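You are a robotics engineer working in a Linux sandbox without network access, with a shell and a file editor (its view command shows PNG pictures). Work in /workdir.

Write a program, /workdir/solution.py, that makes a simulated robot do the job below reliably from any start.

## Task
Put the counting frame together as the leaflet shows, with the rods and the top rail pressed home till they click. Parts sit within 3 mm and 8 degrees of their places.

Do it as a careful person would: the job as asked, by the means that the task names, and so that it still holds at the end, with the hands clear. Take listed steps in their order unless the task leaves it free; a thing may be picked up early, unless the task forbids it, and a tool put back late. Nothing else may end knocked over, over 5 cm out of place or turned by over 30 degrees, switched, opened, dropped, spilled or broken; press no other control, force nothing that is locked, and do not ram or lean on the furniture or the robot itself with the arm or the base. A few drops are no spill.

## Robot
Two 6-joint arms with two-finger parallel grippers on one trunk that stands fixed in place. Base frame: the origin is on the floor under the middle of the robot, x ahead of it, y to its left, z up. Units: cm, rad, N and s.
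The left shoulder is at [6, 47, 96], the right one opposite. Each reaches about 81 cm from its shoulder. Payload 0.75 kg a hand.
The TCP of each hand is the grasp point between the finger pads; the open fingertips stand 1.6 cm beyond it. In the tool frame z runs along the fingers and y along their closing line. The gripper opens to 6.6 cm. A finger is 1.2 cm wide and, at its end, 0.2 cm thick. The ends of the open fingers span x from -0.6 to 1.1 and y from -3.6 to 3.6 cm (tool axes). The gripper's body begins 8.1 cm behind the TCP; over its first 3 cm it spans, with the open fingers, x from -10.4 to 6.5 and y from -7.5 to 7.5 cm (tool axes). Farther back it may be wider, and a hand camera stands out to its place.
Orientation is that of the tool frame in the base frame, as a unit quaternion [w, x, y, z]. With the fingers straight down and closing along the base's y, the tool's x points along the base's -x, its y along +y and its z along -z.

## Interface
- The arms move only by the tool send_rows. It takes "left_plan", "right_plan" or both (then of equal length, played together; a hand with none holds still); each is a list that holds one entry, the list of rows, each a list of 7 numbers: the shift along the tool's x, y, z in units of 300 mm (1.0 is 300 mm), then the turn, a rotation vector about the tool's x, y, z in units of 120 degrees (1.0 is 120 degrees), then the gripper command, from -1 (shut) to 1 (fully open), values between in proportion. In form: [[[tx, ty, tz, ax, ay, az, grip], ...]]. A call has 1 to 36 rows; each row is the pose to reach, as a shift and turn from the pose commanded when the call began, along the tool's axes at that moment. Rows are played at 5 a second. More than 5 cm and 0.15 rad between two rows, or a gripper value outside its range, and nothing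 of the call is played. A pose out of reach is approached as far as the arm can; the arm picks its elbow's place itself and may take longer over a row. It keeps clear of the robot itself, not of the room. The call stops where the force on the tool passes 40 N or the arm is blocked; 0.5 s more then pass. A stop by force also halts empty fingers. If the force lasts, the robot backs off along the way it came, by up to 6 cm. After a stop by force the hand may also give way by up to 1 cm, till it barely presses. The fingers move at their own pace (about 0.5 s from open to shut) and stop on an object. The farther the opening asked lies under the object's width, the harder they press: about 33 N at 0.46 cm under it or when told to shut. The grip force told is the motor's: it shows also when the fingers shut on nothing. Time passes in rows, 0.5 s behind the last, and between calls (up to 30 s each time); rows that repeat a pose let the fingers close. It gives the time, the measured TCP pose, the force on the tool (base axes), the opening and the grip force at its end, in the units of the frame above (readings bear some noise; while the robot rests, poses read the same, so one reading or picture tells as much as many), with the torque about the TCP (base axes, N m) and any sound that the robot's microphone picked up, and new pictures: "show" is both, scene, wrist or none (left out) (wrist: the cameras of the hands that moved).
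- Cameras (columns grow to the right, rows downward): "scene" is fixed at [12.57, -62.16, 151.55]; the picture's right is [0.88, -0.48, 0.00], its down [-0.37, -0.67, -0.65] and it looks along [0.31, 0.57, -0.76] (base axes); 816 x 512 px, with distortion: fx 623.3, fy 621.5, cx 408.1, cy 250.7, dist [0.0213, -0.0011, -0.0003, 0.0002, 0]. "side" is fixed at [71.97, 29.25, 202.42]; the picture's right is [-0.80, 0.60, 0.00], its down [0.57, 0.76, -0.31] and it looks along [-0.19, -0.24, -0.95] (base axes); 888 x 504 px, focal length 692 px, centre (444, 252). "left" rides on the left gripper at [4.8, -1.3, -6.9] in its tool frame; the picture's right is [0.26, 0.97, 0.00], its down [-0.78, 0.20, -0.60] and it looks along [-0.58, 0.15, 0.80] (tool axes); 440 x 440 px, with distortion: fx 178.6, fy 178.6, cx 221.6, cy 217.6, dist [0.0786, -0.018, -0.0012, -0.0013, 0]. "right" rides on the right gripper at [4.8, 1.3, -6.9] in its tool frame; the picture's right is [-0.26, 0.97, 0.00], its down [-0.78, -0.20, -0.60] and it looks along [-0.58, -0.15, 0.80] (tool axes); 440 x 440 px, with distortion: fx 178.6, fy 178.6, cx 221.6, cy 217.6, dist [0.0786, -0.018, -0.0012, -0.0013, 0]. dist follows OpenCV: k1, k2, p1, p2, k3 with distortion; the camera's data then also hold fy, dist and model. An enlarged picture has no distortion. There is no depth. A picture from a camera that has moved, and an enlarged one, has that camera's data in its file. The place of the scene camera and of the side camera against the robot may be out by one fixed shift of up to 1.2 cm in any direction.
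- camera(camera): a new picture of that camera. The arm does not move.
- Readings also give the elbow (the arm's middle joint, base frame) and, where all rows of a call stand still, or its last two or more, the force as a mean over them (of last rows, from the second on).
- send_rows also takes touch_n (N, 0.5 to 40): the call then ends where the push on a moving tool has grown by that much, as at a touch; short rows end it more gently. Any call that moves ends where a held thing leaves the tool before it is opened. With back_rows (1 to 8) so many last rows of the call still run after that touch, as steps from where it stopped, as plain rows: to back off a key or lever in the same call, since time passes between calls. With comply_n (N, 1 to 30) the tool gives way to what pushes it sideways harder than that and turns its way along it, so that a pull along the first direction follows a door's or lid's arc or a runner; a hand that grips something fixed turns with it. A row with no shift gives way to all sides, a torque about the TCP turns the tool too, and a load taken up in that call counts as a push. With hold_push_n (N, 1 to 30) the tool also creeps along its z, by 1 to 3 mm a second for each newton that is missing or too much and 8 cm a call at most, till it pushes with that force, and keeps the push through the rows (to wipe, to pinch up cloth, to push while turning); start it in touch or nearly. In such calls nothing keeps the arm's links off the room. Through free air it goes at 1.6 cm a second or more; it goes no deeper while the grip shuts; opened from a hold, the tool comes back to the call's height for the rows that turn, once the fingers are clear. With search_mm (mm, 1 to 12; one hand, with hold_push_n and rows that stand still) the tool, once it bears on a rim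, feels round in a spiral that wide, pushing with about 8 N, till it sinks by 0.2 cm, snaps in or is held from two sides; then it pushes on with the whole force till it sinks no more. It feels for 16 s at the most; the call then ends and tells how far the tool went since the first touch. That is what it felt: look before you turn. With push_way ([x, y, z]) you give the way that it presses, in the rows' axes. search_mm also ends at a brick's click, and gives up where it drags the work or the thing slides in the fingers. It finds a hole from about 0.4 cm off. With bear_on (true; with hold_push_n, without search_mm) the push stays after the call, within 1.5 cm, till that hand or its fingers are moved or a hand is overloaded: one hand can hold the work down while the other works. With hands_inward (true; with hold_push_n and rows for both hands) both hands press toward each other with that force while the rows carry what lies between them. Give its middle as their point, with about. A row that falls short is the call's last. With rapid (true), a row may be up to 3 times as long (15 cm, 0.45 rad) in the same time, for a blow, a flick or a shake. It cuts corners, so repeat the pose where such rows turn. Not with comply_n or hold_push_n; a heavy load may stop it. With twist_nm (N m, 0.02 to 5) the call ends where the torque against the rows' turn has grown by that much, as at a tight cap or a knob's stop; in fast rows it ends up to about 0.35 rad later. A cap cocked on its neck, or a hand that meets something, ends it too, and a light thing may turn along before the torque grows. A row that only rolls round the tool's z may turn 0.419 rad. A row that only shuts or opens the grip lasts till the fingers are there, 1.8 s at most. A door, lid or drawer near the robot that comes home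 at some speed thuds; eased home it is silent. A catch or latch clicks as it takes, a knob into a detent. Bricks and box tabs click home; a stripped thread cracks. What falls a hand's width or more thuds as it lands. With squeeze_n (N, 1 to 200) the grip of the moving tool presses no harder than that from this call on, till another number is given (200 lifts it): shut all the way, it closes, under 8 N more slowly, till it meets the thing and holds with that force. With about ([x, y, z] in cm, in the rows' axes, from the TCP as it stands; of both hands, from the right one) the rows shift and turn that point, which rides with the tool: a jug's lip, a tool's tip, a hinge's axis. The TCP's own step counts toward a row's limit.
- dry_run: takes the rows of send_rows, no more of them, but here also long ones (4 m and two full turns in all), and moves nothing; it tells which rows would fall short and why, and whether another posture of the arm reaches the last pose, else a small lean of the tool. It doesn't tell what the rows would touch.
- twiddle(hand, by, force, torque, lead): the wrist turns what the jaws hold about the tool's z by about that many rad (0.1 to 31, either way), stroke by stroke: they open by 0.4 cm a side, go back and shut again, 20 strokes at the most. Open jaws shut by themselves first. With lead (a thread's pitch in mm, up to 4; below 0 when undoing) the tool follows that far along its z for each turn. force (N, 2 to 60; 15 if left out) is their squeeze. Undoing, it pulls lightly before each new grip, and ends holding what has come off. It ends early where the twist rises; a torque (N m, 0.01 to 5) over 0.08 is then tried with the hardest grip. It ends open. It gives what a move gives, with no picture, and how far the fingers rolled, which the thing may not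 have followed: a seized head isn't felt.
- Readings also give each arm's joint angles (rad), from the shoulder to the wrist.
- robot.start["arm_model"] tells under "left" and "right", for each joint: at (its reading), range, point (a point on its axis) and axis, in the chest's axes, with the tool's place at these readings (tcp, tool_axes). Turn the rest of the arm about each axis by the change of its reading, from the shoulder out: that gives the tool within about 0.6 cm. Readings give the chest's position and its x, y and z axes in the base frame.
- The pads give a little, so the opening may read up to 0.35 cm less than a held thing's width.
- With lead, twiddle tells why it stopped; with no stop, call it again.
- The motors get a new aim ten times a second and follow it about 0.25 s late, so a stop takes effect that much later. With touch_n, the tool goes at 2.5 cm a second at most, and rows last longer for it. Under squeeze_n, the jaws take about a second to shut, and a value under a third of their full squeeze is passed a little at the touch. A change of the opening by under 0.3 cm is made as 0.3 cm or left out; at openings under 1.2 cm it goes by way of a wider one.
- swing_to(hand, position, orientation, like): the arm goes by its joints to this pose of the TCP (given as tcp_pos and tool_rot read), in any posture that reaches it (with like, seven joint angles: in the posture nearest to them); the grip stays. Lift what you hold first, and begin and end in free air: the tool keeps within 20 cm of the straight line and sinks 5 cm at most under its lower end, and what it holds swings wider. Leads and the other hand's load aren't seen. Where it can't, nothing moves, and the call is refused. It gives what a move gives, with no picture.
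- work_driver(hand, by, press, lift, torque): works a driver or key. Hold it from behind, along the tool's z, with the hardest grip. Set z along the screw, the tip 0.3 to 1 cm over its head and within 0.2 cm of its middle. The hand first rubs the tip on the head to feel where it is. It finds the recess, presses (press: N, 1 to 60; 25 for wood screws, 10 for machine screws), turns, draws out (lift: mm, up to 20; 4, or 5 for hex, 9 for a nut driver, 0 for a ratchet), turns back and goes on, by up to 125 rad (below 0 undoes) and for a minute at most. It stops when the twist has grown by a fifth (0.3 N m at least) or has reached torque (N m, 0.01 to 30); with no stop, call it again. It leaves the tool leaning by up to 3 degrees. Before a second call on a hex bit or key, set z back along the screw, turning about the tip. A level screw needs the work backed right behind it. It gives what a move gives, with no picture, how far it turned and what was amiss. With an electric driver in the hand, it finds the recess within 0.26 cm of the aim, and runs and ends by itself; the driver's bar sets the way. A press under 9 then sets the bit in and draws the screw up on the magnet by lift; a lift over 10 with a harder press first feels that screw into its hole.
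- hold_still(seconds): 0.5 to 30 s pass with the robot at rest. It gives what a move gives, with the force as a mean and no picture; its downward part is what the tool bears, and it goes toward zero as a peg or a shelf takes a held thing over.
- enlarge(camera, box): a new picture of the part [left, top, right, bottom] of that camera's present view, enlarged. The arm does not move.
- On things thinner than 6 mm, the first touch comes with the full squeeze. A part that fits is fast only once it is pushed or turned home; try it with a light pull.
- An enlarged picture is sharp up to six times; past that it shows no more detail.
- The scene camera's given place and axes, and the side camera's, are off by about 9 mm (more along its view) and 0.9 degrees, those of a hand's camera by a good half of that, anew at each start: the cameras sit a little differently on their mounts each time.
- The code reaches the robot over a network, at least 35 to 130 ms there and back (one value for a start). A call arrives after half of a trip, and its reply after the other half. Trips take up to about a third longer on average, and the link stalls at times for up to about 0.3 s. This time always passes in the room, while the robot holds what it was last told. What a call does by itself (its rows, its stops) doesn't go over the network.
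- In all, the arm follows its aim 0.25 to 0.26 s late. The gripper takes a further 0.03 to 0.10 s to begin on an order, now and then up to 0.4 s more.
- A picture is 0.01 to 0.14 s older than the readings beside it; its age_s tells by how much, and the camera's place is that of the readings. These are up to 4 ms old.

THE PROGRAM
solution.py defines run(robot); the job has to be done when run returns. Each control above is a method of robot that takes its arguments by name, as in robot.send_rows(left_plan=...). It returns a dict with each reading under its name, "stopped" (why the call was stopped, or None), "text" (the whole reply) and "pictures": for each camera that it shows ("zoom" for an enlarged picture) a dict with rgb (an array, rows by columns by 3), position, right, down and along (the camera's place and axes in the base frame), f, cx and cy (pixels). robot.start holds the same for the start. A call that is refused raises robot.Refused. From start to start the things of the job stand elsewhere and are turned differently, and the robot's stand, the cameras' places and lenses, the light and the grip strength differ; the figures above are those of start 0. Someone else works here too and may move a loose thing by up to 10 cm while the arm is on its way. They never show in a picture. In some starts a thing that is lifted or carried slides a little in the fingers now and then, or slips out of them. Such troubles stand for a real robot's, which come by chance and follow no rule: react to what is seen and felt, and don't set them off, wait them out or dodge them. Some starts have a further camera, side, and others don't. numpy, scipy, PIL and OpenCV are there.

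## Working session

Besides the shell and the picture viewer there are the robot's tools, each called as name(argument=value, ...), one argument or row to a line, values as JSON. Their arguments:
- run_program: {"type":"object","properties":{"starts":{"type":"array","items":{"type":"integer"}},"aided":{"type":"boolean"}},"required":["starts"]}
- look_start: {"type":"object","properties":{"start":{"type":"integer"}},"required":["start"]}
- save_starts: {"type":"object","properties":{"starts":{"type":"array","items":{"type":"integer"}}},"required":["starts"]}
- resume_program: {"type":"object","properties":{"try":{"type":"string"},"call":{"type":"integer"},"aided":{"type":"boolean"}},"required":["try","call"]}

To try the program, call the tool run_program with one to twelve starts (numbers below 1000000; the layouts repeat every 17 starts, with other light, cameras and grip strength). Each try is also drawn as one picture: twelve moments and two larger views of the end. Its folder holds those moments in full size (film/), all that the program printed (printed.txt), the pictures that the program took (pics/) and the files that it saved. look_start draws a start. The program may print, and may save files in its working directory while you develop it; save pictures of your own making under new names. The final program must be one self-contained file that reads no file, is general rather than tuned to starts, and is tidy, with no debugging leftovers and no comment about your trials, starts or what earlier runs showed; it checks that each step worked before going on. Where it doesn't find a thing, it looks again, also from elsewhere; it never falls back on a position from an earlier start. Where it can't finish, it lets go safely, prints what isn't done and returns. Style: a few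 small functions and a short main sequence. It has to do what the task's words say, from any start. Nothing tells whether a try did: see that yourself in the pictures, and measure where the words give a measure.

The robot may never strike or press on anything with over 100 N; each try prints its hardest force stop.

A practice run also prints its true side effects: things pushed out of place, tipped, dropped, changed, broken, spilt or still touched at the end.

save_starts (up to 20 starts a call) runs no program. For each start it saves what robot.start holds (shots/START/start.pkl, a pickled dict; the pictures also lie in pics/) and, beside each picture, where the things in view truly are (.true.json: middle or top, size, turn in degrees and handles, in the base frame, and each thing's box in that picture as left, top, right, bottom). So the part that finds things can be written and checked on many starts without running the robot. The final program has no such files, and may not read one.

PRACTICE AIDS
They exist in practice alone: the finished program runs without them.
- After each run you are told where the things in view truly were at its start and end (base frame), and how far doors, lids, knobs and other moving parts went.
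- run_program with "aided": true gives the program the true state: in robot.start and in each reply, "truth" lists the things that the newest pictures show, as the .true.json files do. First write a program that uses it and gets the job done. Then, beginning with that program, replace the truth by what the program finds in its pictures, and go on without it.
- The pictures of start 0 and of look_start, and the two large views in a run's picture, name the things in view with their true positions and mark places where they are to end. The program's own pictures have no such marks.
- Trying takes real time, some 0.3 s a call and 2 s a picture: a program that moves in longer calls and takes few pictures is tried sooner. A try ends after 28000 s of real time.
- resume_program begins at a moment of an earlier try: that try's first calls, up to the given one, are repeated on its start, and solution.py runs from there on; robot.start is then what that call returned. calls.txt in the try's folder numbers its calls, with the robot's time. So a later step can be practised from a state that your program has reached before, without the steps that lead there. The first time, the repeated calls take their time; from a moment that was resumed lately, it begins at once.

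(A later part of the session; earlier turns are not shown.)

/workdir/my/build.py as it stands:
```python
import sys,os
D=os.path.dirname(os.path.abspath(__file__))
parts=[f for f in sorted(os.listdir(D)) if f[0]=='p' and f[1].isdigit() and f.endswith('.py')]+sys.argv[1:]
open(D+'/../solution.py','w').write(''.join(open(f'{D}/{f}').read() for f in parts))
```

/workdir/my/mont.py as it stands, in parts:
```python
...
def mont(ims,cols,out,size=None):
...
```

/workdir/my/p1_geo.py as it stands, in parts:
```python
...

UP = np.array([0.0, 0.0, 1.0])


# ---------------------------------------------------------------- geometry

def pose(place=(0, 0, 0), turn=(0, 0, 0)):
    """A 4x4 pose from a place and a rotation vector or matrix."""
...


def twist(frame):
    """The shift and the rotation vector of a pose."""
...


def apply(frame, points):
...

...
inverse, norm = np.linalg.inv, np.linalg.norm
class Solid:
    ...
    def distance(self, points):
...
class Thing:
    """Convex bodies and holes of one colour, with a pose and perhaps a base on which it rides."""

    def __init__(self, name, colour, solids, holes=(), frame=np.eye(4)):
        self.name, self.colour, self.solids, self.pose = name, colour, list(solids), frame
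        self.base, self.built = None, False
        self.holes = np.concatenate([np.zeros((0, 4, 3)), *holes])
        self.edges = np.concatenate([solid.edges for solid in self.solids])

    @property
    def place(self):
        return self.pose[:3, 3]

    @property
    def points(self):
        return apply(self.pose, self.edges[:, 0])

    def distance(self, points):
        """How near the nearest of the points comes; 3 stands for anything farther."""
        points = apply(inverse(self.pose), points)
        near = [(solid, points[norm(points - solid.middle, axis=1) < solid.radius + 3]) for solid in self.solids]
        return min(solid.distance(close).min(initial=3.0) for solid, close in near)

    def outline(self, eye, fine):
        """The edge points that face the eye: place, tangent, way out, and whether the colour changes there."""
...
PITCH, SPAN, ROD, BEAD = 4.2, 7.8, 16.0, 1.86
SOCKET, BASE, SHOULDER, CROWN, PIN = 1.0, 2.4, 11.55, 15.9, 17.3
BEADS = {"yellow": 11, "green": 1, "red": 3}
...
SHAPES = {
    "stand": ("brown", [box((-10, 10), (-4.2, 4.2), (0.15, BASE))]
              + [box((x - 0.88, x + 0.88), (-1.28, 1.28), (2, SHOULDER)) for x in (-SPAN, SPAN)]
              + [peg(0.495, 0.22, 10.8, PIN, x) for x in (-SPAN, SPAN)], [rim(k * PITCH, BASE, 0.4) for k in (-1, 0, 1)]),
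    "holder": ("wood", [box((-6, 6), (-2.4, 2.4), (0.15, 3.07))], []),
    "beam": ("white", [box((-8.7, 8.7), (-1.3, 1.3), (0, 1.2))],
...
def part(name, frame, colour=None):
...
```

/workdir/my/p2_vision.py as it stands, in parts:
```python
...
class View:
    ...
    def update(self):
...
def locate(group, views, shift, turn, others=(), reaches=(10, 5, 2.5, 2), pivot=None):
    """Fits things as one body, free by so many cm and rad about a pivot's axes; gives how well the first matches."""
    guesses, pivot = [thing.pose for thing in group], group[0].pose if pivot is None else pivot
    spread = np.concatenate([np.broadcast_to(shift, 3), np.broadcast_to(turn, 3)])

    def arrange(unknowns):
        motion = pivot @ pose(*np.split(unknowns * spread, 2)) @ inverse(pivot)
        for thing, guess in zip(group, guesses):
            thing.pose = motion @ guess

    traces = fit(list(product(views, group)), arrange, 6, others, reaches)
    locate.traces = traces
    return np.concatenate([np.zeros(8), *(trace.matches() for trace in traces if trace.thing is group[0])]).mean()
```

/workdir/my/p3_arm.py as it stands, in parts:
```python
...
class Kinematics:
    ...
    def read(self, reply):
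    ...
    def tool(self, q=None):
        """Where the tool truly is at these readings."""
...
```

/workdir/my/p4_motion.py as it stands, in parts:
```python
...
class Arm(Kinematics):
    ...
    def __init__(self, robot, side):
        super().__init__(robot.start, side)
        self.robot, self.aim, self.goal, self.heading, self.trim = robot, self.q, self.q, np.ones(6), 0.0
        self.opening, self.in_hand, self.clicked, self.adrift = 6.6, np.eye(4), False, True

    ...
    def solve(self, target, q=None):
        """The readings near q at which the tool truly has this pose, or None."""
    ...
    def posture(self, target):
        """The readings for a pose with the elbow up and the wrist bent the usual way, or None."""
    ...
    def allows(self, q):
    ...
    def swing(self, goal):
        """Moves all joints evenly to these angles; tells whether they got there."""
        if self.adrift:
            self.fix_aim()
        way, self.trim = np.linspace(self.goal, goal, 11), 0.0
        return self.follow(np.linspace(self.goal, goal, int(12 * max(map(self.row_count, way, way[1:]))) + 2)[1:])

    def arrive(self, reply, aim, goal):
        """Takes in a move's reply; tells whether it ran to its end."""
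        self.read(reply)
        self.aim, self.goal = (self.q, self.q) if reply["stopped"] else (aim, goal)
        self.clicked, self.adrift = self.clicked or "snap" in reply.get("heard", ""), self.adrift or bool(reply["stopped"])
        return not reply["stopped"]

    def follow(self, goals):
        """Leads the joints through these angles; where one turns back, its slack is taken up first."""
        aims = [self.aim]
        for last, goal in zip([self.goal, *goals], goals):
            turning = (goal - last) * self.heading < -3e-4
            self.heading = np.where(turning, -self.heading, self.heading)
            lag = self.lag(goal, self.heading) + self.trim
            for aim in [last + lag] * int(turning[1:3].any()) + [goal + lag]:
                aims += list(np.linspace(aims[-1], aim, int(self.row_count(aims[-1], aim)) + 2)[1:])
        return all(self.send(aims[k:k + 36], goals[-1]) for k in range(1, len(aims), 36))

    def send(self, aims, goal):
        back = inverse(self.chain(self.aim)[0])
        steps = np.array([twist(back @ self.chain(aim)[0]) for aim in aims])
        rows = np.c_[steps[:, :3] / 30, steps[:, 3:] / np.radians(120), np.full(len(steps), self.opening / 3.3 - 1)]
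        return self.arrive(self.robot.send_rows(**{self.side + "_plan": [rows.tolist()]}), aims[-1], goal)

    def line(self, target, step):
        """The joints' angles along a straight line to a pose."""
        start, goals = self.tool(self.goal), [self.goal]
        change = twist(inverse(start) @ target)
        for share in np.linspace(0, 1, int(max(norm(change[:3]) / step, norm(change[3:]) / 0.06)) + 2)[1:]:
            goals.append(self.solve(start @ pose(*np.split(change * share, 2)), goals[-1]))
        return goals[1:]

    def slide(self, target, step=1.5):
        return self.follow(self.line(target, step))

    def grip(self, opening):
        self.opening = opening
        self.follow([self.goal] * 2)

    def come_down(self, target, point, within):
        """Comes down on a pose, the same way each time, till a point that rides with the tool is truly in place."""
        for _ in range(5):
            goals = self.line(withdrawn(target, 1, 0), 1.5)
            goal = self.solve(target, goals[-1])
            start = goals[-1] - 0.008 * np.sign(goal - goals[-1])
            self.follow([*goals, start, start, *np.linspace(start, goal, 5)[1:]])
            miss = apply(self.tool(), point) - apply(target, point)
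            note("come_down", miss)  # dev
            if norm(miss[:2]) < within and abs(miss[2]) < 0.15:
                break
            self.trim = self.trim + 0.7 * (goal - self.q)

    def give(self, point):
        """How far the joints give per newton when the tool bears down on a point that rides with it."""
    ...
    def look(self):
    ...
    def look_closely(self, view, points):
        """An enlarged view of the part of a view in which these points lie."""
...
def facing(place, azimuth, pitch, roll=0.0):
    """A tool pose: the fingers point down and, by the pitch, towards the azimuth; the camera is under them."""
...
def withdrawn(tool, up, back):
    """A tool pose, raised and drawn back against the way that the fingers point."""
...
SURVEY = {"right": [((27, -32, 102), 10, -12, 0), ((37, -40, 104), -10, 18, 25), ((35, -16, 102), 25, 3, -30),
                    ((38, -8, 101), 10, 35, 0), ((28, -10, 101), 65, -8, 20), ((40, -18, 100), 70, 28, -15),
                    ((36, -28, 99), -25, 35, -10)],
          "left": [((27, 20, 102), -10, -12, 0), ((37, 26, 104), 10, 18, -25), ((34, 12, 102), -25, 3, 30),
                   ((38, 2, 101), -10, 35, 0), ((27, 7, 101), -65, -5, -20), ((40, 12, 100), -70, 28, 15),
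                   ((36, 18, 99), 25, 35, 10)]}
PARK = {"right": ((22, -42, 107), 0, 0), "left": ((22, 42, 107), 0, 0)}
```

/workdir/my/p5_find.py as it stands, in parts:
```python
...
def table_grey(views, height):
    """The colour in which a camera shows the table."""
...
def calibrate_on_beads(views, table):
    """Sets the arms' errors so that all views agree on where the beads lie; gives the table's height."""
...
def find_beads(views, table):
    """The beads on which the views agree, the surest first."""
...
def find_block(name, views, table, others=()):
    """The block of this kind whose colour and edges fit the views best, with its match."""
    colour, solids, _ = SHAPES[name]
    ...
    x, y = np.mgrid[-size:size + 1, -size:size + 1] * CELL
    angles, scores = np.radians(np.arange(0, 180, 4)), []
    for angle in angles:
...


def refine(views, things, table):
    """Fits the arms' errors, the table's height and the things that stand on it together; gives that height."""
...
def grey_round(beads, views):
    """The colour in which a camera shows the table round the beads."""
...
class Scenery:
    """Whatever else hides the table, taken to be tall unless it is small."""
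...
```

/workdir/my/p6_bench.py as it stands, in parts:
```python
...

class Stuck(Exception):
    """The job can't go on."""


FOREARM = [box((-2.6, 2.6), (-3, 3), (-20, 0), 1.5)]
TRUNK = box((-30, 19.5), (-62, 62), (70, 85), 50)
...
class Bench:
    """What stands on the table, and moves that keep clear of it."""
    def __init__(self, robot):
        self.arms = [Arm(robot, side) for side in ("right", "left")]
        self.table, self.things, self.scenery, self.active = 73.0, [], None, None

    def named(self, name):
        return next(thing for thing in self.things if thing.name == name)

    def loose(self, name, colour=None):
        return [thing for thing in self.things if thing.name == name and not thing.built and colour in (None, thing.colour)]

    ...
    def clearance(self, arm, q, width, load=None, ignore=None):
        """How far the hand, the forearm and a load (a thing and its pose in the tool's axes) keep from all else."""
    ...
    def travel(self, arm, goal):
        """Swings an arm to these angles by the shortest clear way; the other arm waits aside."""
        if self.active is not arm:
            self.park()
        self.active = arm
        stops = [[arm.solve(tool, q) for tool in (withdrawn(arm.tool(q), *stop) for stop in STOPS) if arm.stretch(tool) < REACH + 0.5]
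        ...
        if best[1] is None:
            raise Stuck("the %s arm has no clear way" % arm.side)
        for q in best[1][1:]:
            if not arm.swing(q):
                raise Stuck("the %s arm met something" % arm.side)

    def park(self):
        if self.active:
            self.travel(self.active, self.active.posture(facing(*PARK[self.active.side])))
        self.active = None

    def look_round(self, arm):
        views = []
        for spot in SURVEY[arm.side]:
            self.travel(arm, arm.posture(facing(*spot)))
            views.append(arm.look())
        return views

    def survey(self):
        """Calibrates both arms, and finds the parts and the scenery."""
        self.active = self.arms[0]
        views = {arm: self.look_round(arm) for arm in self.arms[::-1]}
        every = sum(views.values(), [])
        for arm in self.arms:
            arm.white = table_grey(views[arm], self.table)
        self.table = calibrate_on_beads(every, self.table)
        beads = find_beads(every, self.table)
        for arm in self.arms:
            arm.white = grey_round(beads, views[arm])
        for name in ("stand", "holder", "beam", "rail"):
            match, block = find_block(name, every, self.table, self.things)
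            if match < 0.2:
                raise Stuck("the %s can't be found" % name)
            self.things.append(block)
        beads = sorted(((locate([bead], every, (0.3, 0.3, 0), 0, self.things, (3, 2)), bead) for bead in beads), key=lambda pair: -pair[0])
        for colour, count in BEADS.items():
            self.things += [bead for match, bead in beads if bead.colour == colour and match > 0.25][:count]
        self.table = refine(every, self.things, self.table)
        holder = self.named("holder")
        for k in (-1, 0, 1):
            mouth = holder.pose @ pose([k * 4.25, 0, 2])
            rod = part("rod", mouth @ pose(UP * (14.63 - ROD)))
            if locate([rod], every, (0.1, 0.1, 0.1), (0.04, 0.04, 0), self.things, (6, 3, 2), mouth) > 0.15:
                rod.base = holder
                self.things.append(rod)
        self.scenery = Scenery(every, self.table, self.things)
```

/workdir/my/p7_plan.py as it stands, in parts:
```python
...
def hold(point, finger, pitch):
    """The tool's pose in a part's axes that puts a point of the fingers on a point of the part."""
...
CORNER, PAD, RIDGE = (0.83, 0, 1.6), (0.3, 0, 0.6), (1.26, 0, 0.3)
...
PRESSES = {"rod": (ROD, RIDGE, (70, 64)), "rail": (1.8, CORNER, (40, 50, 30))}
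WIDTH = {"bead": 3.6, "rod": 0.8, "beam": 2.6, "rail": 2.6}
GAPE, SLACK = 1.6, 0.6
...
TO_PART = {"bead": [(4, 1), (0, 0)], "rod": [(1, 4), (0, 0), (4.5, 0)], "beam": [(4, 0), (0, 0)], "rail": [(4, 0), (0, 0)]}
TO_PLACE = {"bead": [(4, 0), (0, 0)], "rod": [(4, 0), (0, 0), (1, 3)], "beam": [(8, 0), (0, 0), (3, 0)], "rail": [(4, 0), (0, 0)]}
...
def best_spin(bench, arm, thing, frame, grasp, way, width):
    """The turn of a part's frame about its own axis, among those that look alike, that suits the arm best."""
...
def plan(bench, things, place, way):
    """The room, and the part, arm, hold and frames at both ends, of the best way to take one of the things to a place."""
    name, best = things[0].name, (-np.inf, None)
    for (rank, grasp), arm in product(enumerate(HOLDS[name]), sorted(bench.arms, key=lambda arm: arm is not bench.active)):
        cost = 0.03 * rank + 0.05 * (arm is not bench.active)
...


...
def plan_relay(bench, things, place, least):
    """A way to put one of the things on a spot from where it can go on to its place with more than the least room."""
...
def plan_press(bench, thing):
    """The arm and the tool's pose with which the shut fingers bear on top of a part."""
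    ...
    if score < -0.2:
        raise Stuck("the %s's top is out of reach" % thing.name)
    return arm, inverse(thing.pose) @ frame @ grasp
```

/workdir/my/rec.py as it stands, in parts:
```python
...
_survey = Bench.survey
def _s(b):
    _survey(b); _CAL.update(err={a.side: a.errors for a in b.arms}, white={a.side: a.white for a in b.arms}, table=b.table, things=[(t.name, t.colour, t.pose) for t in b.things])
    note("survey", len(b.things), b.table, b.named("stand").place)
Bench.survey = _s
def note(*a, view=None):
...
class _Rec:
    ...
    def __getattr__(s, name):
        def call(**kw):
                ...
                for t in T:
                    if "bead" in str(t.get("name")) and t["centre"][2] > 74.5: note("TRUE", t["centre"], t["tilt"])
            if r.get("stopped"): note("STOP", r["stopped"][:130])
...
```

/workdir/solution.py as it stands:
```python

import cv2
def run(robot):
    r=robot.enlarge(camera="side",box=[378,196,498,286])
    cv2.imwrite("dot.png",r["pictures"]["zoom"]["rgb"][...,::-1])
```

View /workdir/runs/015_start0/dot.png

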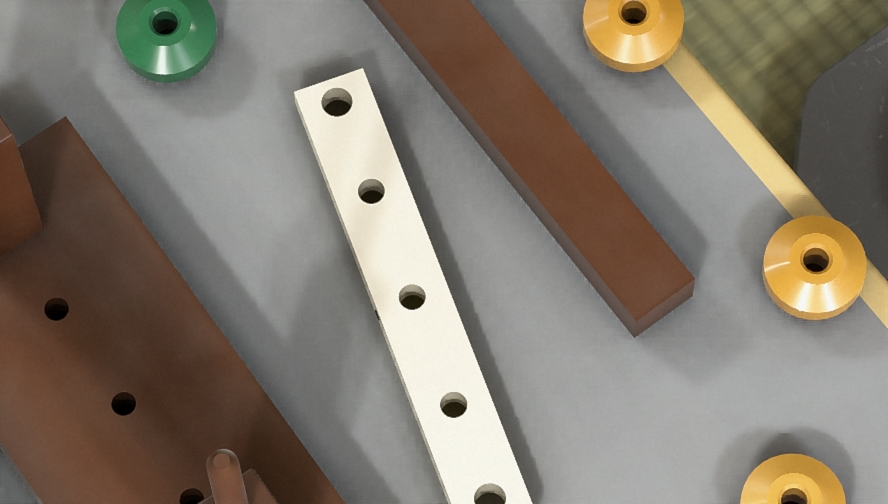

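```bash
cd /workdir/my
python - <<'E'
def sub(f,a,b,n=1):
    s=open(f).read(); assert s.count(a)>=1,(f,a); open(f,'w').write(s.replace(a,b))
sub('p1_geo.py','''UP = np.array([0.0, 0.0, 1.0])
''','''UP = np.array([0.0, 0.0, 1.0])


class Missed(Exception):
    """A step went wrong; it may be tried again."""
''')
sub('p1_geo.py',"self.base, self.built = None, False","self.base, self.seat = None, None")
sub('p1_geo.py','with a pose and perhaps a base on which it rides."""','with a pose, and perhaps a base on which it rides and its seat there."""')
# motion
sub('p4_motion.py','''        """Moves all joints evenly to these angles; tells whether they got there."""''','''        """Moves all joints evenly to these angles."""''')
sub('p4_motion.py',"        return self.follow(np.linspace(self.goal, goal, int(12","        self.follow(np.linspace(self.goal, goal, int(12")
sub('p4_motion.py','''        """Takes in a move's reply; tells whether it ran to its end."""
        self.read(reply)
        self.aim, self.goal = (self.q, self.q) if reply["stopped"] else (aim, goal)
        self.clicked, self.adrift = self.clicked or "snap" in reply.get("heard", ""), self.adrift or bool(reply["stopped"])
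        return not reply["stopped"]
''','''        """Takes in a move's reply."""
        self.read(reply)
        self.aim, self.goal = aim, goal
        self.clicks += "snap" in reply.get("heard", "")
        if reply["stopped"]:
            self.aim, self.goal, self.trim, self.adrift = self.q, self.q, 0.0, True
            raise Missed("the %s arm stopped: %s" % (self.side, reply["stopped"]))
''')
sub('p4_motion.py',"self.opening, self.in_hand, self.clicked, self.adrift = 6.6, np.eye(4), False, True","self.opening, self.in_hand, self.clicks, self.adrift = 6.6, np.eye(4), 0, True")
sub('p4_motion.py',"        return all(self.send(aims[k:k + 36], goals[-1]) for k in range(1, len(aims), 36))","        for k in range(1, len(aims), 36):\n            self.send(aims[k:k + 36], goals[-1])")
sub('p4_motion.py',"        return self.arrive(self.robot.send_rows","        self.arrive(self.robot.send_rows")
sub('p4_motion.py',"""goals[-1]))
        return goals[1:]""","""goals[-1]))
            if goals[-1] is None:
                raise Missed("a move is out of the %s arm's reach" % self.side)
        return goals[1:]""")
sub('p4_motion.py',"        return self.follow(self.line(target, step))","        self.follow(self.line(target, step))")
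sub('p4_motion.py',"            goal = self.solve(target, goals[-1])\n","            goal = self.line(target, 50)[-1]\n")
sub('p2_vision.py','''    locate.traces = traces
''','''    locate.traces = traces  # dev
''')
open('p2_vision.py','a').write('''

def search(thing, view, starts, enough, *freedom):
    """Fits a thing from one first guess after another till it matches well enough; gives the best match."""
    best = -1.0, thing.pose
    for thing.pose in starts:
        best = max(best, (locate([thing], [view], *freedom), thing.pose), key=lambda pair: pair[0])
        if best[0] > enough:
            break
    match, thing.pose = best
    locate([thing], [view], 0, 0, freedom[2], (2,))  # dev
    return match
''')
s=open('p6_bench.py').read()
s=s.replace('''class Stuck(Exception):
    """The job can't go on."""


''','')
s=s.replace("self.table, self.things, self.scenery, self.active = 73.0, [], None, None","self.table, self.things, self.scenery, self.active, self.rounds = 73.0, [], None, self.arms[0], 0")
s=s.replace('''    def named(self, name):
        return next(thing for thing in self.things if thing.name == name)
''','''    @property
    def stand(self):
        return self.things[0]

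    @property
    def clicks(self):
        return sum(arm.clicks for arm in self.arms)
''')
s=s.replace("not thing.built and","thing.seat is None and")
s=s.replace('''the other arm waits aside."""
''','''the other arm waits aside."""
        if not arm.allows(goal):
            raise Missed("a pose is out of the %s arm's reach" % arm.side)
''')
s=s.replace('raise Stuck("the %s arm has no clear way"','raise Missed("the %s arm has no clear way"')
s=s.replace('''            if not arm.swing(q):
                raise Stuck("the %s arm met something" % arm.side)
''','''            arm.swing(q)
''')
s=s[:s.index("    def park(self):")]+'''    def park(self):
        self.travel(self.active, self.active.posture(facing(*PARK[self.active.side])))

    def look_round(self):
        """Views of the table through both hands' cameras, from somewhat other places each time."""
        views, change = [], (0, 1, -1)[self.rounds % 3]
        self.rounds += 1
        for arm in sorted(self.arms, key=lambda arm: (arm is self.active) == (self.rounds == 1)):
            for place, azimuth, pitch, roll in SURVEY[arm.side]:
                goal = arm.posture(facing(place + np.array([-abs(change), 2 * change, abs(change)]), azimuth, pitch + 4 * change, roll))
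                if arm.allows(goal) and self.clearance(arm, goal, 6.6) > 2:
                    self.travel(arm, goal)
                    if not arm.held:
                        arm.grip(6.6)
                    views.append(arm.look())
        return views

    def find_parts(self, views):
        """Finds the stand, on which what is built rides along, and the loose things on the table."""
        match, stand = find_block("stand", views, self.table)
        note("FOUND stand", match)  # dev
        if match < 0.2:
            raise Missed("the stand can't be found")
        kept = [thing for thing in self.things if thing.seat is not None or thing is self.active.held]
        self.things = [stand, *kept]
        for thing in kept:
            if thing.seat is not None:
                thing.base, thing.pose = stand, stand.pose @ thing.seat
        for name in ("holder", "beam", "rail"):
            if all(thing.name != name for thing in kept):
                match, block = find_block(name, views, self.table, self.things)
                note("FOUND", name, match, block and block.place)  # dev
                self.things += [block] * int(match > 0.2)
        beads = [(locate([bead], views, (0.3, 0.3, 0), 0, self.things, (3, 2)), bead) for bead in find_beads(views, self.table)
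                 if all(thing.distance(bead.points) > -0.4 for thing in self.things)]
        note("FOUND beads", *["%s%.2f" % (b.colour[0], m) for m, b in beads])  # dev
        for colour, count in BEADS.items():
            found = [bead for match, bead in sorted(beads, key=lambda pair: -pair[0]) if bead.colour == colour and match > 0.25]
            self.things += found[:count - sum(thing.colour == colour for thing in kept)]

    def find_rods(self, views):
        for holder, k in product(self.loose("holder"), (-1, 0, 1)):
            mouth = holder.pose @ pose([k * 4.25, 0, 2])
            rod = part("rod", mouth @ pose(UP * (14.63 - ROD)))
            match = locate([rod], views, (0.1, 0.1, 0.1), (0.04, 0.04, 0), self.things, (6, 3, 2), mouth)
            note("FOUND rod", match)  # dev
            if match > 0.15:
                rod.base = holder
                self.things.append(rod)

    def calibrate(self, views):
        """Finds the arms' errors, the table's height and its colour in each camera."""
        own = {arm: [view for view in views if view.arm is arm] for arm in self.arms}
        for arm in self.arms:
            arm.white = table_grey(own[arm], self.table)
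        self.table = calibrate_on_beads(views, self.table)
        beads = find_beads(views, self.table)
        for arm in self.arms:
            arm.white = grey_round(beads, own[arm])
        self.find_parts(views)
        self.table = refine(views, self.things, self.table)

    def survey(self):
        """Looks round and finds everything anew."""
        views = self.look_round()
        (self.find_parts if self.scenery else self.calibrate)(views)
        self.find_rods(views)
        self.scenery = self.scenery or Scenery(views, self.table, self.things)
'''
open('p6_bench.py','w').write(s)
sub('p7_plan.py','raise Stuck(','raise Missed(')
sub('p7_plan.py','''    name, best = things[0].name, (-np.inf, None)
    for (rank''','''    name, best = things[0].name, (-np.inf, None)
    for (rank''')
E
cat > p8_job.py <<'E'


# ---------------------------------------------------------------- handling the parts

SLIDES = sorted((pose([x, 0, z], [0, turn, 0]) for x, z, turn in product((0, -0.3, 0.3, -0.7, 0.7), (0, -0.3, 0.3, -0.7, 0.7), (0, -0.15, 0.15))),
                key=lambda slide: norm(twist(slide) * [1, 1, 1, 1, 3, 1]))


def raised(frame, height):
    return frame @ pose(UP * height)


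def sight(bench, thing, view):
    """Corrects the pose of a thing, and of all that rides on it, from a view."""
    group = bench.group(thing)
    before = [member.pose for member in group]
    if view.arm.held:
        view.arm.held.pose = view.tool @ view.arm.in_hand
    turn = {"bead": 0, "rod": (0.02, 0.02, 0)}.get(thing.name, (0, 0, 0.02))
    match = locate(group, [view], (0.3, 0.3, 0.1), turn, bench.things, (16, 8, 4, 2, 2))
    note("sight", thing.name, round(match, 2), thing.place - before[0][:3, 3], view=view)  # dev
    if match < 0.2:
        for member, frame in zip(group, before):
            member.pose = frame
        raise Missed("the %s isn't where it was" % thing.name)


def holds(arm):
    return -0.45 < arm.width - WIDTH[arm.held.name] < 0.15


def sight_held(bench, arm, view):
    """Corrects the pose of the held part in the hand."""
    thing = arm.held
    if not holds(arm):
        raise Missed("the %s has slipped" % thing.name)
    thing.pose = view.tool @ arm.in_hand
    if thing.name == "bead":
        view = arm.look_closely(view, thing.points)
    pads = view.tool @ pose(PAD)
    starts = [pads @ slide @ inverse(pose(PAD)) @ arm.in_hand for slide in SLIDES]
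    match = search(thing, view, starts, 0.37, (0.2, 0.05, 0.2), (0.02, 0.08, 0.02), bench.things, (20, 14, 10, 5, 3, 2), pads)
    note("held", thing.name, round(match, 2), twist(inverse(pads) @ thing.pose @ inverse(arm.in_hand) @ pose(PAD)), arm.width, view=view)  # dev
    if match < 0.22:
        raise Missed("the %s has shifted in the fingers" % thing.name)
    arm.in_hand = inverse(view.tool) @ thing.pose


def let_go(arm, up, back):
    arm.grip(min(max(arm.width, WIDTH[arm.held.name]) + SLACK, 6.6))
    arm.held = None
    arm.slide(withdrawn(arm.tool(), up, back))


def pick(bench, thing, arm, grasp, frame):
    """Takes a part, turned like this frame, with this hold and lifts it clear."""
    way, thing.pose = TO_PART[thing.name], frame
    arm.grip(WIDTH[thing.name] + GAPE)
    bench.travel(arm, arm.posture(withdrawn(thing.pose @ grasp, *way[0])))
    sight(bench, thing.base or thing, arm.look())
    arm.come_down(withdrawn(thing.pose @ grasp, *np.multiply(way[0], 0.5)), [0, 0, 1], 0.25)
    sight(bench, thing, arm.look())
    arm.slide(thing.pose @ grasp, 0.6)
    note("at grasp", twist(inverse(thing.pose @ grasp) @ arm.tool()))  # dev
    arm.grip(0)
    arm.held, arm.in_hand, thing.base = thing, inverse(grasp), None
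    if not holds(arm):
        let_go(arm, *way[0])
        raise Missed("the %s isn't between the fingers" % thing.name)
    arm.slide(raised(thing.pose, 4.5) @ grasp, 1.0)
    sight_held(bench, arm, arm.look())


def set_down(bench, arm, frame):
    """Puts the held part on the table."""
    bench.travel(arm, arm.posture(withdrawn(frame @ inverse(arm.in_hand), 4, 1)))
    if not holds(arm):
        raise Missed("the %s has slipped" % arm.held.name)
    arm.come_down(raised(frame, 0.05) @ inverse(arm.in_hand), arm.in_hand[:3, 3], 1)
    arm.held.pose = frame
    let_go(arm, 4, 1)


def fetch(bench, name, colour, place):
    """Picks up a part for a place; one that no hand can take there directly is first moved to a better spot."""
    things = bench.loose(name, colour)
    if not things:
        raise Missed("no %s %s can be found" % (colour or "loose", name))
    room, choice = plan(bench, things, place, TO_PLACE[name])
    note("PLAN", name, colour, room)  # dev
    if room < 0.4 and name != "rod" and (move := plan_relay(bench, things, place, room + 0.2)):
        note("RELAY", move[0].place, move[1].side, move[4][:3, 3])  # dev
        pick(bench, *move[:4])
        set_down(bench, move[1], move[4])
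        room, choice = plan(bench, things, place, TO_PLACE[name])
    if room < -0.2:
        raise Missed("no %s is in reach" % name)
    note("  with", choice[1].side, room, choice[0].place, "pitch", round(np.degrees(np.arccos(-choice[2][2, 2]))), "az", *[round(np.degrees(np.arctan2(f[1, 0], f[0, 0]))) for f in choice[3:]])  # dev
    pick(bench, *choice[:4])


def carry(bench, arm, seat):
    """Carries the held part to above its seat; gives that seat, turned as suits the hold."""
    name = arm.held.name
    room, end = best_spin(bench, arm, arm.held, bench.stand.pose @ seat, inverse(arm.in_hand), TO_PLACE[name], WIDTH[name] + SLACK)
    note("carry", room)  # dev
    if room < -0.4:
        raise Missed("the %s can't be put in place as it is held" % name)
    bench.travel(arm, arm.posture(withdrawn(end @ inverse(arm.in_hand), *TO_PLACE[name][0])))
    return inverse(bench.stand.pose) @ end


def line_up(bench, arm, seat, height):
    """Brings the held part to a height over its seat in the stand, as the hand's camera sees them."""
    for extra in (0.5, 0):
        view = arm.look()
        sight_held(bench, arm, view)
        sight(bench, bench.stand, view)
        arm.come_down(bench.stand.pose @ raised(seat, height + extra) @ inverse(arm.in_hand), arm.in_hand[:3, 3], 0.1 + extra)


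def lower(bench, arm, seat, height):
    """Lowers the held part to a height over its seat; gives by how much it stays above that."""
    target = bench.stand.pose @ raised(seat, height)
    arm.slide(target @ inverse(arm.in_hand), 0.3)
    note("lowered", height, twist(inverse(target) @ arm.tool() @ arm.in_hand), arm.force)  # dev
    return (inverse(target) @ arm.tool() @ arm.in_hand)[2, 3]


def engage(bench, arm, seat, meet):
    """Starts the held part on its pegs or in its hole, whose mouth it meets at this height over the seat."""
    for _ in range(4):
        line_up(bench, arm, seat, meet + 0.45)
        if lower(bench, arm, seat, meet - 0.6) < 0.25:
            return
        note("BLOCKED")  # dev
        lower(bench, arm, seat, meet + 1.5)
    raise Missed("the %s doesn't go on" % arm.held.name)


def press(arm, point):
    """Bears down on a point that rides with the tool, ever harder, till something clicks."""
    trim, clicks = arm.trim, arm.clicks
    for force in range(4, 48, 4):
        arm.trim = trim + force * arm.give(point)
        arm.follow([arm.goal] * 2)
        miss = apply(arm.tool(), point) - apply(arm.tool(arm.goal), point)
        note("press", force, miss, twist(arm.tool() @ inverse(arm.tool(arm.goal)))[3:] * 100, arm.force)  # dev
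        if arm.clicks > clicks or norm(arm.force) > 34 or norm(miss) > 1.2:
            break
    arm.trim = trim
    arm.follow([arm.goal] * 2)


def press_home(bench, thing):
    """Presses a part down with the shut fingers."""
    arm, grasp = plan_press(bench, thing)
    finger, before = PRESSES[thing.name][1], [(member, member.pose) for member in bench.group(bench.stand)]
    arm.grip(0)
    bench.travel(arm, arm.posture(withdrawn(thing.pose @ grasp, 3, 0)))
    sight(bench, bench.stand, arm.look())
    arm.come_down(withdrawn(thing.pose @ grasp, 0.4, 0), finger, 0.12)
    arm.slide(withdrawn(thing.pose @ grasp, -0.1, 0), 0.3)
    press(arm, finger)
    arm.slide(withdrawn(thing.pose @ grasp, 3, 0))
    for member, frame in before:
        member.pose = frame


def look_for(bench, name, colour, seat):
    """Looks at a seat from in front and then from the sides; gives the part if it is there."""
    arm, stand = bench.active, bench.stand
    for azimuth in np.array([12, -15, 35]) * (1 if arm.side == "right" else -1):
        middle = apply(stand.pose @ seat, SHAPES[name][1][0].middle)
        bench.travel(arm, arm.posture(withdrawn(facing(middle, azimuth, 33), 9.5, 10)))
        arm.grip(6.6)
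        view = arm.look()
        sight(bench, stand, view)
        thing = part(name, stand.pose @ seat, colour)
        if name == "bead":
            other = part(name, stand.pose @ raised(seat, BEAD), colour); note("  absent", locate([other], [view], (0.05, 0.05, 0.2), 0, bench.things, (4, 2, 2)), "plain", locate([part(name, thing.pose, colour)], [view], (0.05, 0.05, 0.2), 0, bench.things, (4, 2, 2)))  # dev
        match = locate([thing], [view], (0.05, 0.05, 0.2), 0, bench.things, (4, 2, 2))
        off = thing.place - (stand.pose @ seat)[:3, 3]
        note("INSPECT", name, match, off, view=view)  # dev
        if match > 0.2 and abs(off[2]) < 0.45:
            thing.base, thing.seat, thing.pose = stand, seat, stand.pose @ seat
            return thing
    return None
E
cat > p9_main.py <<'E'


# ---------------------------------------------------------------- the job

# Per part: the height in the stand at which it meets its hole or pegs, at which it is let go, and the way back.
FITTING = {"rod": (BASE, SOCKET + 0.2, (1, 3)), "bead": (SOCKET + ROD + BEAD / 2, SOCKET + ROD - 0.4, (4, 0)),
           "beam": (PIN, SHOULDER + 0.1, (7, 0)), "rail": (PIN, CROWN, (4, 0))}


def steps():
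    """The leaflet's steps: each part with its colour and its seat in the stand."""
    def row(name, height, colours=(None,) * 3):
        return [(name, colour, pose([k * PITCH, 0, height])) for k, colour in zip((1, 0, -1), colours)]

    layers = [("yellow",) * 3] * 3 + [("yellow", "green", "yellow")]
    return [*row("rod", SOCKET), *(step for k, colours in enumerate(layers) for step in row("bead", BASE + BEAD * (k + 0.5), colours)),
            ("beam", None, pose(UP * SHOULDER)), *row("bead", SHOULDER + 1.2 + BEAD / 2, ("red",) * 3), ("rail", None, pose(UP * CROWN))]


def put_on(bench, name, colour, seat):
    """Fetches a part, unless a hand has it already, and leaves it on the stand."""
    meet, release, way_back = FITTING[name]
    seat = pose([*seat[:2, 3], release])
    if not bench.active.held:
        fetch(bench, name, colour, bench.stand.pose @ seat)
    arm = bench.active
    seat = carry(bench, arm, seat)
    engage(bench, arm, seat, meet - release)
    for height in np.linspace(meet - release - 0.6, 0, int(meet - release) + 1)[1:]:
        if lower(bench, arm, seat, height) > 0.5:
            break
    if name in ("beam", "rail"): sight_held(bench, arm, arm.look()); note("  at", twist(inverse(bench.stand.pose @ seat) @ arm.held.pose))  # dev
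    thing = arm.held
    thing.pose = arm.tool() @ arm.in_hand
    let_go(arm, *way_back)
    bench.things.remove(thing)


def back_off(bench):
    """Takes the working hand up out of trouble."""
    arm = bench.active
    if arm.held and arm.width < 0.3:
        bench.things.remove(arm.held)
        arm.held = None
    if arm.tool()[2, 3] < bench.table + 24:
        arm.slide(withdrawn(arm.tool(), 5, 0))


def do_step(bench, name, colour, seat):
    """Puts a part in its place and sees that it is there; after a mishap it looks round and tries again."""
    thing, clicks = None, bench.clicks
    for attempt in range(TRIES):
        try:
            if attempt or not bench.scenery:
                back_off(bench)
                bench.survey()
            if not thing:
                thing = attempt and not bench.active.held and look_for(bench, name, colour, seat)
                if not thing:
                    put_on(bench, name, colour, seat)
                    thing = look_for(bench, name, colour, seat)
                if not thing:
                    raise Missed("the %s isn't in its place" % name)
                bench.things.append(thing)
            if name in PRESSES and bench.clicks == clicks:
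                press_home(bench, thing)
                if bench.clicks == clicks:
                    raise Missed("the %s hasn't clicked" % name)
            return True
        except (Missed, bench.active.robot.Refused) as trouble:
            print("Trying again:", trouble)
            note("MISSED", trouble)  # dev
    return False


TRIES = 4


def run(robot):
    bench, todo = Bench(robot), steps()
    todo = [s for i, s in enumerate(todo) if i in globals().get("ONLY", range(99))]  # dev
    while todo and do_step(bench, *todo[0]):
        todo.pop(0)
    if todo:
        print("Not done:", ", ".join("%s %s" % (colour, name) if colour else name for name, colour, _ in todo))
    bench.park()
E
sed -i 's/b.named("stand").place/b.stand.place/' rec.py
python - <<'E'
def sub(f,a,b,n=1):
    s=open(f).read(); assert s.count(a)>=1,(f,a); open(f,'w').write(s.replace(a,b))
sub('p5_find.py','''    angles, scores = np.radians(np.arange(0, 180, 4)), []''','''    angles, scores = np.radians(np.arange(0, 180, 4)), []''')
sub('p6_bench.py','''        if self.active is not arm:
            self.park()''','''        if self.active is not arm:
            self.park()''')
sub('p4_motion.py','''        self.opening = opening
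        self.follow([self.goal] * 2)''','''        if opening != self.opening:
            self.opening = opening
            self.follow([self.goal] * 2)''')
sub('rec.py',"_survey(b); _CAL.update(","_survey(b); _CAL or _CAL.update(")
E
echo 'ONLY=[0,1,2,3,4,15,16,19]' > x_only.py; python build.py x_only.py rec.py; python -c "import ast;ast.parse(open('../solution.py').read())"
```

```text
(no output)
```

```bash
cd /workdir/my; python - <<'E'
def sub(f,a,b,n=1):
    s=open(f).read(); assert s.count(a)>=1,(f,a); open(f,'w').write(s.replace(a,b))
sub('p6_bench.py',"key=lambda arm: (arm is self.active) == (self.rounds == 1))","key=lambda arm: arm is self.active)")
sub('rec.py','''if "bead" in str(t.get("name")) and t["centre"][2] > 74.5: note("TRUE", t["centre"], t["tilt"])''','''if "stand" in str(t.get("name")) and name == "camera" and _N[1:] != [str(t["centre"])]: _N[1:] = [str(t["centre"])]; note("TRUE stand", t["centre"], t["tilt"])''')
E
python build.py x_only.py rec.py
```

```text
(no output)
```

run_program(
  starts=[0,5],
  aided=true,
)

```text
start 0: the program ran to its end; ended at 643 s after 388 calls; force stops 0; side effects: none; picture: runs/016_start0/film.png
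truly, at the start (base frame, cm): counting frame stand middle [57.3, -9.2, 81.6], turned -93.0 degrees; yellow counting bead middle [44.4, 18.6, 73.9], turned -119.0 degrees; yellow counting bead middle [45.3, -37.6, 73.9], turned 52.0 degrees; yellow counting bead middle [67.2, 17.1, 73.9], turned -35.0 degrees; yellow counting bead middle [48.3, 10.8, 73.9], turned 10.0 degrees; red counting bead middle [37.8, 17.2, 73.9], turned -117.0 degrees; yellow counting bead middle [37.3, -36.8, 73.9], turned 148.0 degrees; yellow counting bead middle [50.9, 20.0, 73.9], turned 98.0 degrees; yellow counting bead middle [35.1, 1.2, 73.9], turned -91.0 degrees; green counting bead middle [47.7, -19.9, 73.9], turned -71.0 degrees; red counting bead middle [46.4, -30.2, 73.9], turned 177.0 degrees; yellow counting bead middle [34.2, -10.0, 73.9], turned 30.0 degrees; yellow counting bead middle [41.2, 7.5, 73.9], turned 64.0 degrees; yellow counting bead middle [56.1, -24.1, 73.9], turned 21.0 degrees; yellow counting bead middle [39.2, -25.3, 73.9], turned 156.0 degrees; red counting bead middle [58.4, 11.2, 73.9], turned 111.0 degrees
truly, at the end (base frame, cm): counting frame stand middle [57.3, -9.2, 81.6], turned -92.0 degrees; yellow counting bead middle [44.4, 18.6, 73.9], turned -119.0 degrees; yellow counting bead middle [45.3, -37.6, 73.9], turned 52.0 degrees; yellow counting bead middle [67.2, 17.1, 73.9], turned -35.0 degrees; yellow counting bead middle [48.3, 10.8, 73.9], turned 10.0 degrees; red counting bead middle [37.8, 17.2, 73.9], turned -117.0 degrees; yellow counting bead middle [57.4, -4.9, 76.3], turned 158.0 degrees; yellow counting bead middle [50.9, 20.0, 73.9], turned 98.0 degrees; yellow counting bead middle [35.1, 1.2, 73.9], turned -91.0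 degrees; green counting bead middle [47.7, -19.9, 73.9], turned -71.0 degrees; red counting bead middle [57.4, -5.0, 86.7], turned -120.0 degrees; yellow counting bead middle [34.2, -10.0, 73.9], turned 30.0 degrees; yellow counting bead middle [41.2, 7.5, 73.9], turned 64.0 degrees; yellow counting bead middle [56.1, -24.1, 73.9], turned 21.0 degrees; yellow counting bead middle [57.3, -9.2, 76.3], turned -163.0 degrees; red counting bead middle [58.4, 11.2, 73.9], turned 111.0 degrees
Trying again: the rail isn't where it was
Trying again: the rail isn't where it was
Trying again: the rail isn't where it was
Trying again: the rail isn't where it was
Not done: rail

start 5: the program ran to its end; ended at 574 s after 339 calls; force stops 0; side effects: none; picture: runs/016_start5/film.png
truly, at the start (base frame, cm): counting frame stand middle [57.6, -6.2, 81.6], turned -77.0 degrees; yellow counting bead middle [46.3, 3.0, 73.9], turned -1.0 degrees; yellow counting bead middle [52.7, -33.7, 73.9], turned -43.0 degrees; yellow counting bead middle [59.7, 11.2, 73.9], turned 85.0 degrees; yellow counting bead middle [56.1, 18.7, 73.9], turned -68.0 degrees; red counting bead middle [49.2, 25.2, 73.9], turned 18.0 degrees; yellow counting bead middle [43.4, -23.9, 73.9], turned -28.0 degrees; yellow counting bead middle [40.3, 25.8, 73.9], turned 124.0 degrees; yellow counting bead middle [47.3, 9.1, 73.9], turned 74.0 degrees; green counting bead middle [49.6, -23.7, 73.9], turned 76.0 degrees; red counting bead middle [36.9, -31.9, 73.9], turned -134.0 degrees; yellow counting bead middle [63.8, 23.0, 73.9], turned 155.0 degrees; yellow counting bead middle [37.7, 8.9, 73.9], turned -5.0 degrees; yellow counting bead middle [44.1, -31.7, 73.9],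 turned 66.0 degrees; yellow counting bead middle [36.7, -20.4, 73.9], turned -71.0 degrees; red counting bead middle [40.6, 14.7, 73.9], turned 103.0 degrees
truly, at the end (base frame, cm): counting frame stand middle [57.6, -6.1, 81.6], turned -77.0 degrees; yellow counting bead middle [46.3, 3.0, 73.9], turned -1.0 degrees; yellow counting bead middle [52.7, -33.7, 73.9], turned -43.0 degrees; yellow counting bead middle [59.7, 11.2, 73.9], turned 85.0 degrees; yellow counting bead middle [56.1, 18.7, 73.9], turned -68.0 degrees; red counting bead middle [49.2, 25.2, 73.9], turned 18.0 degrees; yellow counting bead middle [43.4, -23.9, 73.9], turned -28.0 degrees; yellow counting bead middle [40.3, 25.8, 73.9], turned 124.0 degrees; yellow counting bead middle [47.3, 9.1, 73.9], turned 74.0 degrees; green counting bead middle [49.6, -23.7, 73.9], turned 76.0 degrees; red counting bead middle [36.9, -31.9, 73.9], turned -134.0 degrees; yellow counting bead middle [63.8, 23.0, 73.9], turned 155.0 degrees; yellow counting bead middle [37.7, 8.9, 73.9], turned -5.0 degrees; yellow counting bead middle [57.6, -6.1, 76.3], turned 122.0 degrees; yellow counting bead middle [56.7, -2.0, 76.3], turned -71.0 degrees; red counting bead middle [40.6, 14.7, 73.9], turned 103.0 degrees
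Trying again: no beam is in reach
Trying again: no beam is in reach
Trying again: no beam is in reach
Trying again: no beam is in reach
Not done: beam, red bead, rail
```

```bash
cd /workdir/runs; grep -n -E "PLAN|with|INSPECT|absent|MISSED|BLOCKED|FOUND|STOP|RELAY" 016_start0/log.txt | cut -c1-170; echo; awk '/PLAN beam/{p=1} p' 016_start0/log.txt | grep -v FOUND | head -70 | cut -c1-150
```

```text
2:[32] FOUND stand 0.46
3:[32] FOUND holder 0.45 [ 56.45 -34.24  73.16]
4:[32] FOUND beam 0.55 [46.63 -6.37 73.16]
5:[32] FOUND rail 0.55 [39.72 -9.45 73.16]
6:[32] FOUND beads y0.43 y0.38 g0.54 y0.43 y0.32 r0.51 r0.53 y0.40 y0.40 y0.29 y0.43 y0.41 y0.48 y0.49 r0.53 y0.15
7:[32] FOUND rod 0.47
8:[32] FOUND rod 0.54
9:[32] FOUND rod 0.52
11:[32] PLAN rod None 0.93
12:[32]   with right 0.93 [ 56.52 -30.21  73.75] pitch 40 az -2 40
33:[59] INSPECT rod 0.63 [ 0.01 -0.   -0.03] v9
42:[70] PLAN rod None 0.95
43:[70]   with right 0.95 [ 56.15 -34.06  73.43] pitch 40 az -26 24
63:[98] INSPECT rod 0.61 [ 0.01  0.   -0.04] v19
73:[110] PLAN rod None 0.58
74:[110]   with right 0.58 [ 55.75 -38.18  73.69] pitch 40 az -18 -8
91:[134] INSPECT rod 0.52 [-0.01  0.04 -0.04] v29
98:[144] PLAN bead yellow 0.97
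99:[144]   with right 0.97 [ 37.02 -36.83  73.99] pitch 35 az 40 56
119:[175]   absent 0.04 plain 0.38
120:[175] INSPECT bead 0.38 [-0.01  0.03  0.02] v39
121:[175] PLAN bead yellow 0.98
122:[175]   with right 0.98 [ 38.8  -25.37  73.99] pitch 35 az 8 56
141:[203]   absent 0.02 plain 0.42
142:[203] INSPECT bead 0.42 [-0.    0.01  0.06] v48
143:[203] PLAN beam None 0.1
144:[203]   with right 0.1 [46.45 -6.54 73.06] pitch 35 az 73 88
167:[233] INSPECT beam 0.22 [-0.03 -0.03  0.01] v58
168:[233] PLAN bead red 0.97
169:[233]   with right 0.97 [ 46.05 -30.25  73.99] pitch 35 az -8 56
187:[261]   absent 0.02 plain 0.55
188:[261] INSPECT bead 0.55 [ 0.    0.02 -0.02] v67
189:[261] PLAN rail None 0.93
190:[261]   with right 0.93 [39.55 -9.61 73.06] pitch 42 az 89 88
192:[264] MISSED the rail isn't where it was
193:[296] FOUND stand 0.41
194:[296] FOUND holder 0.5 [ 56.2  -34.52  73.06]
195:[296] FOUND rail 0.59 [39.51 -9.61 73.06]
196:[296] FOUND beads r0.50 y0.38 y0.40 y0.29 y0.32 g0.50 y0.44 y0.44 y0.43 y0.41 y0.37 r0.51
197:[296] FOUND rod 0.06
198:[296] FOUND rod 0.05
199:[296] FOUND rod 0.04
202:[298] INSPECT rail 0.08 [ 0.01 -0.    0.22] v70
204:[300] INSPECT rail 0.06 [ 0.   -0.    0.22] v72
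206:[302] INSPECT rail 0.1 [-0.03  0.   -0.44] v74
207:[302] PLAN rail None 0.93
208:[302]   with right 0.93 [39.51 -9.61 73.06] pitch 42 az 89 88
210:[305] MISSED the rail isn't where it was
211:[337] FOUND stand 0.43
212:[337] FOUND holder 0.51 [ 56.18 -34.52  73.06]
213:[337] FOUND rail 0.59 [39.57 -9.58 73.06]
214:[337] FOUND beads y0.42 y0.40 y0.30 y0.43 y0.29 r0.49 y0.43 g0.57 y0.39 r0.54 y0.42 y0.47
215:[337] FOUND rod 0.07
216:[337] FOUND rod 0.05
217:[337] FOUND rod 0.04
220:[339] INSPECT rail 0.08 [0.   0.01 0.16] v77
222:[341] INSPECT rail 0.06 [ 0.   -0.    0.12] v79
224:[343] INSPECT rail 0.1 [-0.03  0.   -0.45] v81
225:[343] PLAN rail None 0.93
226:[343]   with right 0.93 [39.57 -9.58 73.06] pitch 42 az 89 88
228:[346] MISSED the rail isn't where it was
229:[378] FOUND stand 0.41
230:[378] FOUND holder 0.49 [ 56.23 -34.5   73.06]
231:[378] FOUND rail 0.57 [39.55 -9.56 73.06]
232:[378] FOUND beads y0.32 y0.43 g0.55 y0.32 r0.51 y0.39 y0.43 y0.46 y0.38 y0.40 y0.39 r0.51
233:[378] FOUND rod 0.06
234:[378] FOUND rod 0.05
235:[378] FOUND rod 0.04
238:[380] INSPECT rail 0.07 [ 0.01 -0.01  0.34] v84
240:[382] INSPECT rail 0.06 [ 0.   -0.    0.19] v86
242:[384] INSPECT rail 0.11 [-0.03  0.   -0.46] v88
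243:[384] PLAN rail None 0.93
244:[384]   with right 0.93 [39.55 -9.56 73.06] pitch 42 az 89 88
246:[387] MISSED the rail isn't where it was

[203] PLAN beam None 0.1
[203]   with right 0.1 [46.45 -6.54 73.06] pitch 35 az 73 88
[206] sight beam 0.64 [-0.12 -0.16  0.13] v49
[207] come_down [0.15 0.03 0.11]
[208] sight beam 0.57 [-0.03  0.   -0.03] v50
[209] at grasp [-0.03 -0.14  0.    0.   -0.   -0.  ]
[212] held beam 0.62 [-0.11  0.01  0.02  0.   -0.   -0.01] 2.48 v51
[212] carry 0.7
[216] held beam 0.55 [-0.  0. -0.  0. -0.  0.] 2.48 v52
[216] sight stand 0.25 [ 0.1  -0.05 -0.05] v53
[217] come_down [-0.03 -0.1  -0.22]
[218] come_down [ 0.03  0.03 -0.09]
[219] held beam 0.54 [ 0.01  0.   -0.01 -0.    0.    0.  ] 2.48 v54
[219] sight stand 0.27 [-0.03  0.02  0.09] v55
[220] come_down [ 0.08  0.04 -0.08]
[221] lowered 5.05 [ 0.05 -0.06 -0.09 -0.   -0.   -0.  ] [4.8 2.5 5. ]
[222] lowered 4.04 [ 0.02 -0.04  0.03 -0.   -0.   -0.  ] [4.3 2.5 4.9]
[223] lowered 3.03 [ 0.05 -0.11 -0.04  0.   -0.    0.  ] [3.1 2.3 4.8]
[224] lowered 2.02 [ 0.05 -0.02  0.07 -0.   -0.    0.  ] [2.5 2.7 4.9]
[225] lowered 1.01 [ 0.    0.    0.18 -0.   -0.   -0.  ] [4.7 2.7 5.6]
[226] lowered 0.0 [ 0.03 -0.06  0.04 -0.   -0.    0.  ] [ 2.4 -0.1  6.2]
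[227] held beam 0.44 [-0.01 -0.    0.02 -0.   -0.   -0.  ] 2.48 v56
[227]   at [-0.11  0.02  0.01  0.   -0.    0.  ]
[233] sight stand 0.48 [-0.05  0.04 -0.04] v57
[233] INSPECT beam 0.22 [-0.03 -0.03  0.01] v58
[233] PLAN bead red 0.97
[233]   with right 0.97 [ 46.05 -30.25  73.99] pitch 35 az -8 56
[236] sight bead 0.61 [-0.29  0.15 -0.03] v59
[237] come_down [0.2  0.18 0.23]
[238] come_down [ 0.06 -0.03  0.02]
[239] sight bead 0.66 [0.04 0.01 0.05] v60
[240] at grasp [ 0.01  0.02 -0.04 -0.    0.01  0.  ]
[244] held bead 0.48 [-0.01  0.02 -0.18  0.   -0.01 -0.  ] 3.46 v61
[244] carry 0.94
[248] held bead 0.44 [ 0.  0. -0. -0. -0.  0.] 3.46 v62
[248] sight stand 0.42 [-0.03  0.04 -0.03] v63
[249] come_down [ 0.04 -0.05 -0.26]
[250] come_down [-0.03 -0.06 -0.12]
[252] held bead 0.45 [ 0.  0. -0. -0.  0.  0.] 3.46 v64
[252] sight stand 0.4 [-0.05 -0.08 -0.02] v65
[253] come_down [ 0.01 -0.09  0.04]
[254] lowered 0.73 [ 0.03 -0.04  0.1   0.01 -0.   -0.  ] [3.9 4.5 5.6]
[255] lowered 0.0 [-0.01 -0.02  0.21  0.   -0.   -0.  ] [3.4 3.9 6.1]
[261] sight stand 0.56 [0.11 0.02 0.08] v66
[261]   absent 0.02 plain 0.55
[261] INSPECT bead 0.55 [ 0.    0.02 -0.02] v67
[261] PLAN rail None 0.93
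[261]   with right 0.93 [39.55 -9.61 73.06] pitch 42 az 89 88
[264] sight rail 0.15 [-0.15 -0.25  0.05] v68
[264] MISSED the rail isn't where it was
[296] survey 22 73.06 [56.84 -9.26 73.06]
[298] sight stand 0.54 [0.01 0.42 0.06] v69
[298] INSPECT rail 0.08 [ 0.01 -0.    0.22] v70
[300] sight stand 0.51 [-0.03 -0.21  0.1 ] v71
[300] INSPECT rail 0.06 [ 0.   -0.    0.22] v72
[302] sight stand 0.5 [-0.16 -0.07 -0.07] v73
[302] INSPECT rail 0.1 [-0.03  0.   -0.44] v74
[302] PLAN rail None 0.93
[302]   with right 0.93 [39.51 -9.61 73.06] pitch 42 az 89 88
[305] sight rail 0.14 [-0.11 -0.19  0.07] v75
[305] MISSED the rail isn't where it was
[337] survey 22 73.06 [56.9  -9.2  73.06]
[339] sight stand 0.53 [-0.06  0.35  0.06] v76
[339] INSPECT rail 0.08 [0.   0.01 0.16] v77
[341] sight stand 0.52 [-0.01 -0.18  0.08] v78
[341] INSPECT rail 0.06 [ 0.   -0.    0.12] v79
[343] sight stand 0.5 [-0.14 -0.07 -0.07] v80
[343] INSPECT rail 0.1 [-0.03  0.   -0.45] v81
[343] PLAN rail None 0.93
[343]   with right 0.93 [39.57 -9.58 73.06] pitch 42 az 89 88
```

```bash
cd /workdir/my; cat > mv.py <<'E'
import sys,glob
from mont import mont
d=glob.glob('/workdir/runs/'+sys.argv[1])[0];n=sys.argv[2:]
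mont([f'{d}/v/{int(i):03d}.jpg' for i in n],2 if len(n) in(2,4) else 3,'/workdir/my/m.png',700 if len(n)<=4 else 520)
E
python mv.py 016_start0 55 58 68 70
```

```text
(no output)
```

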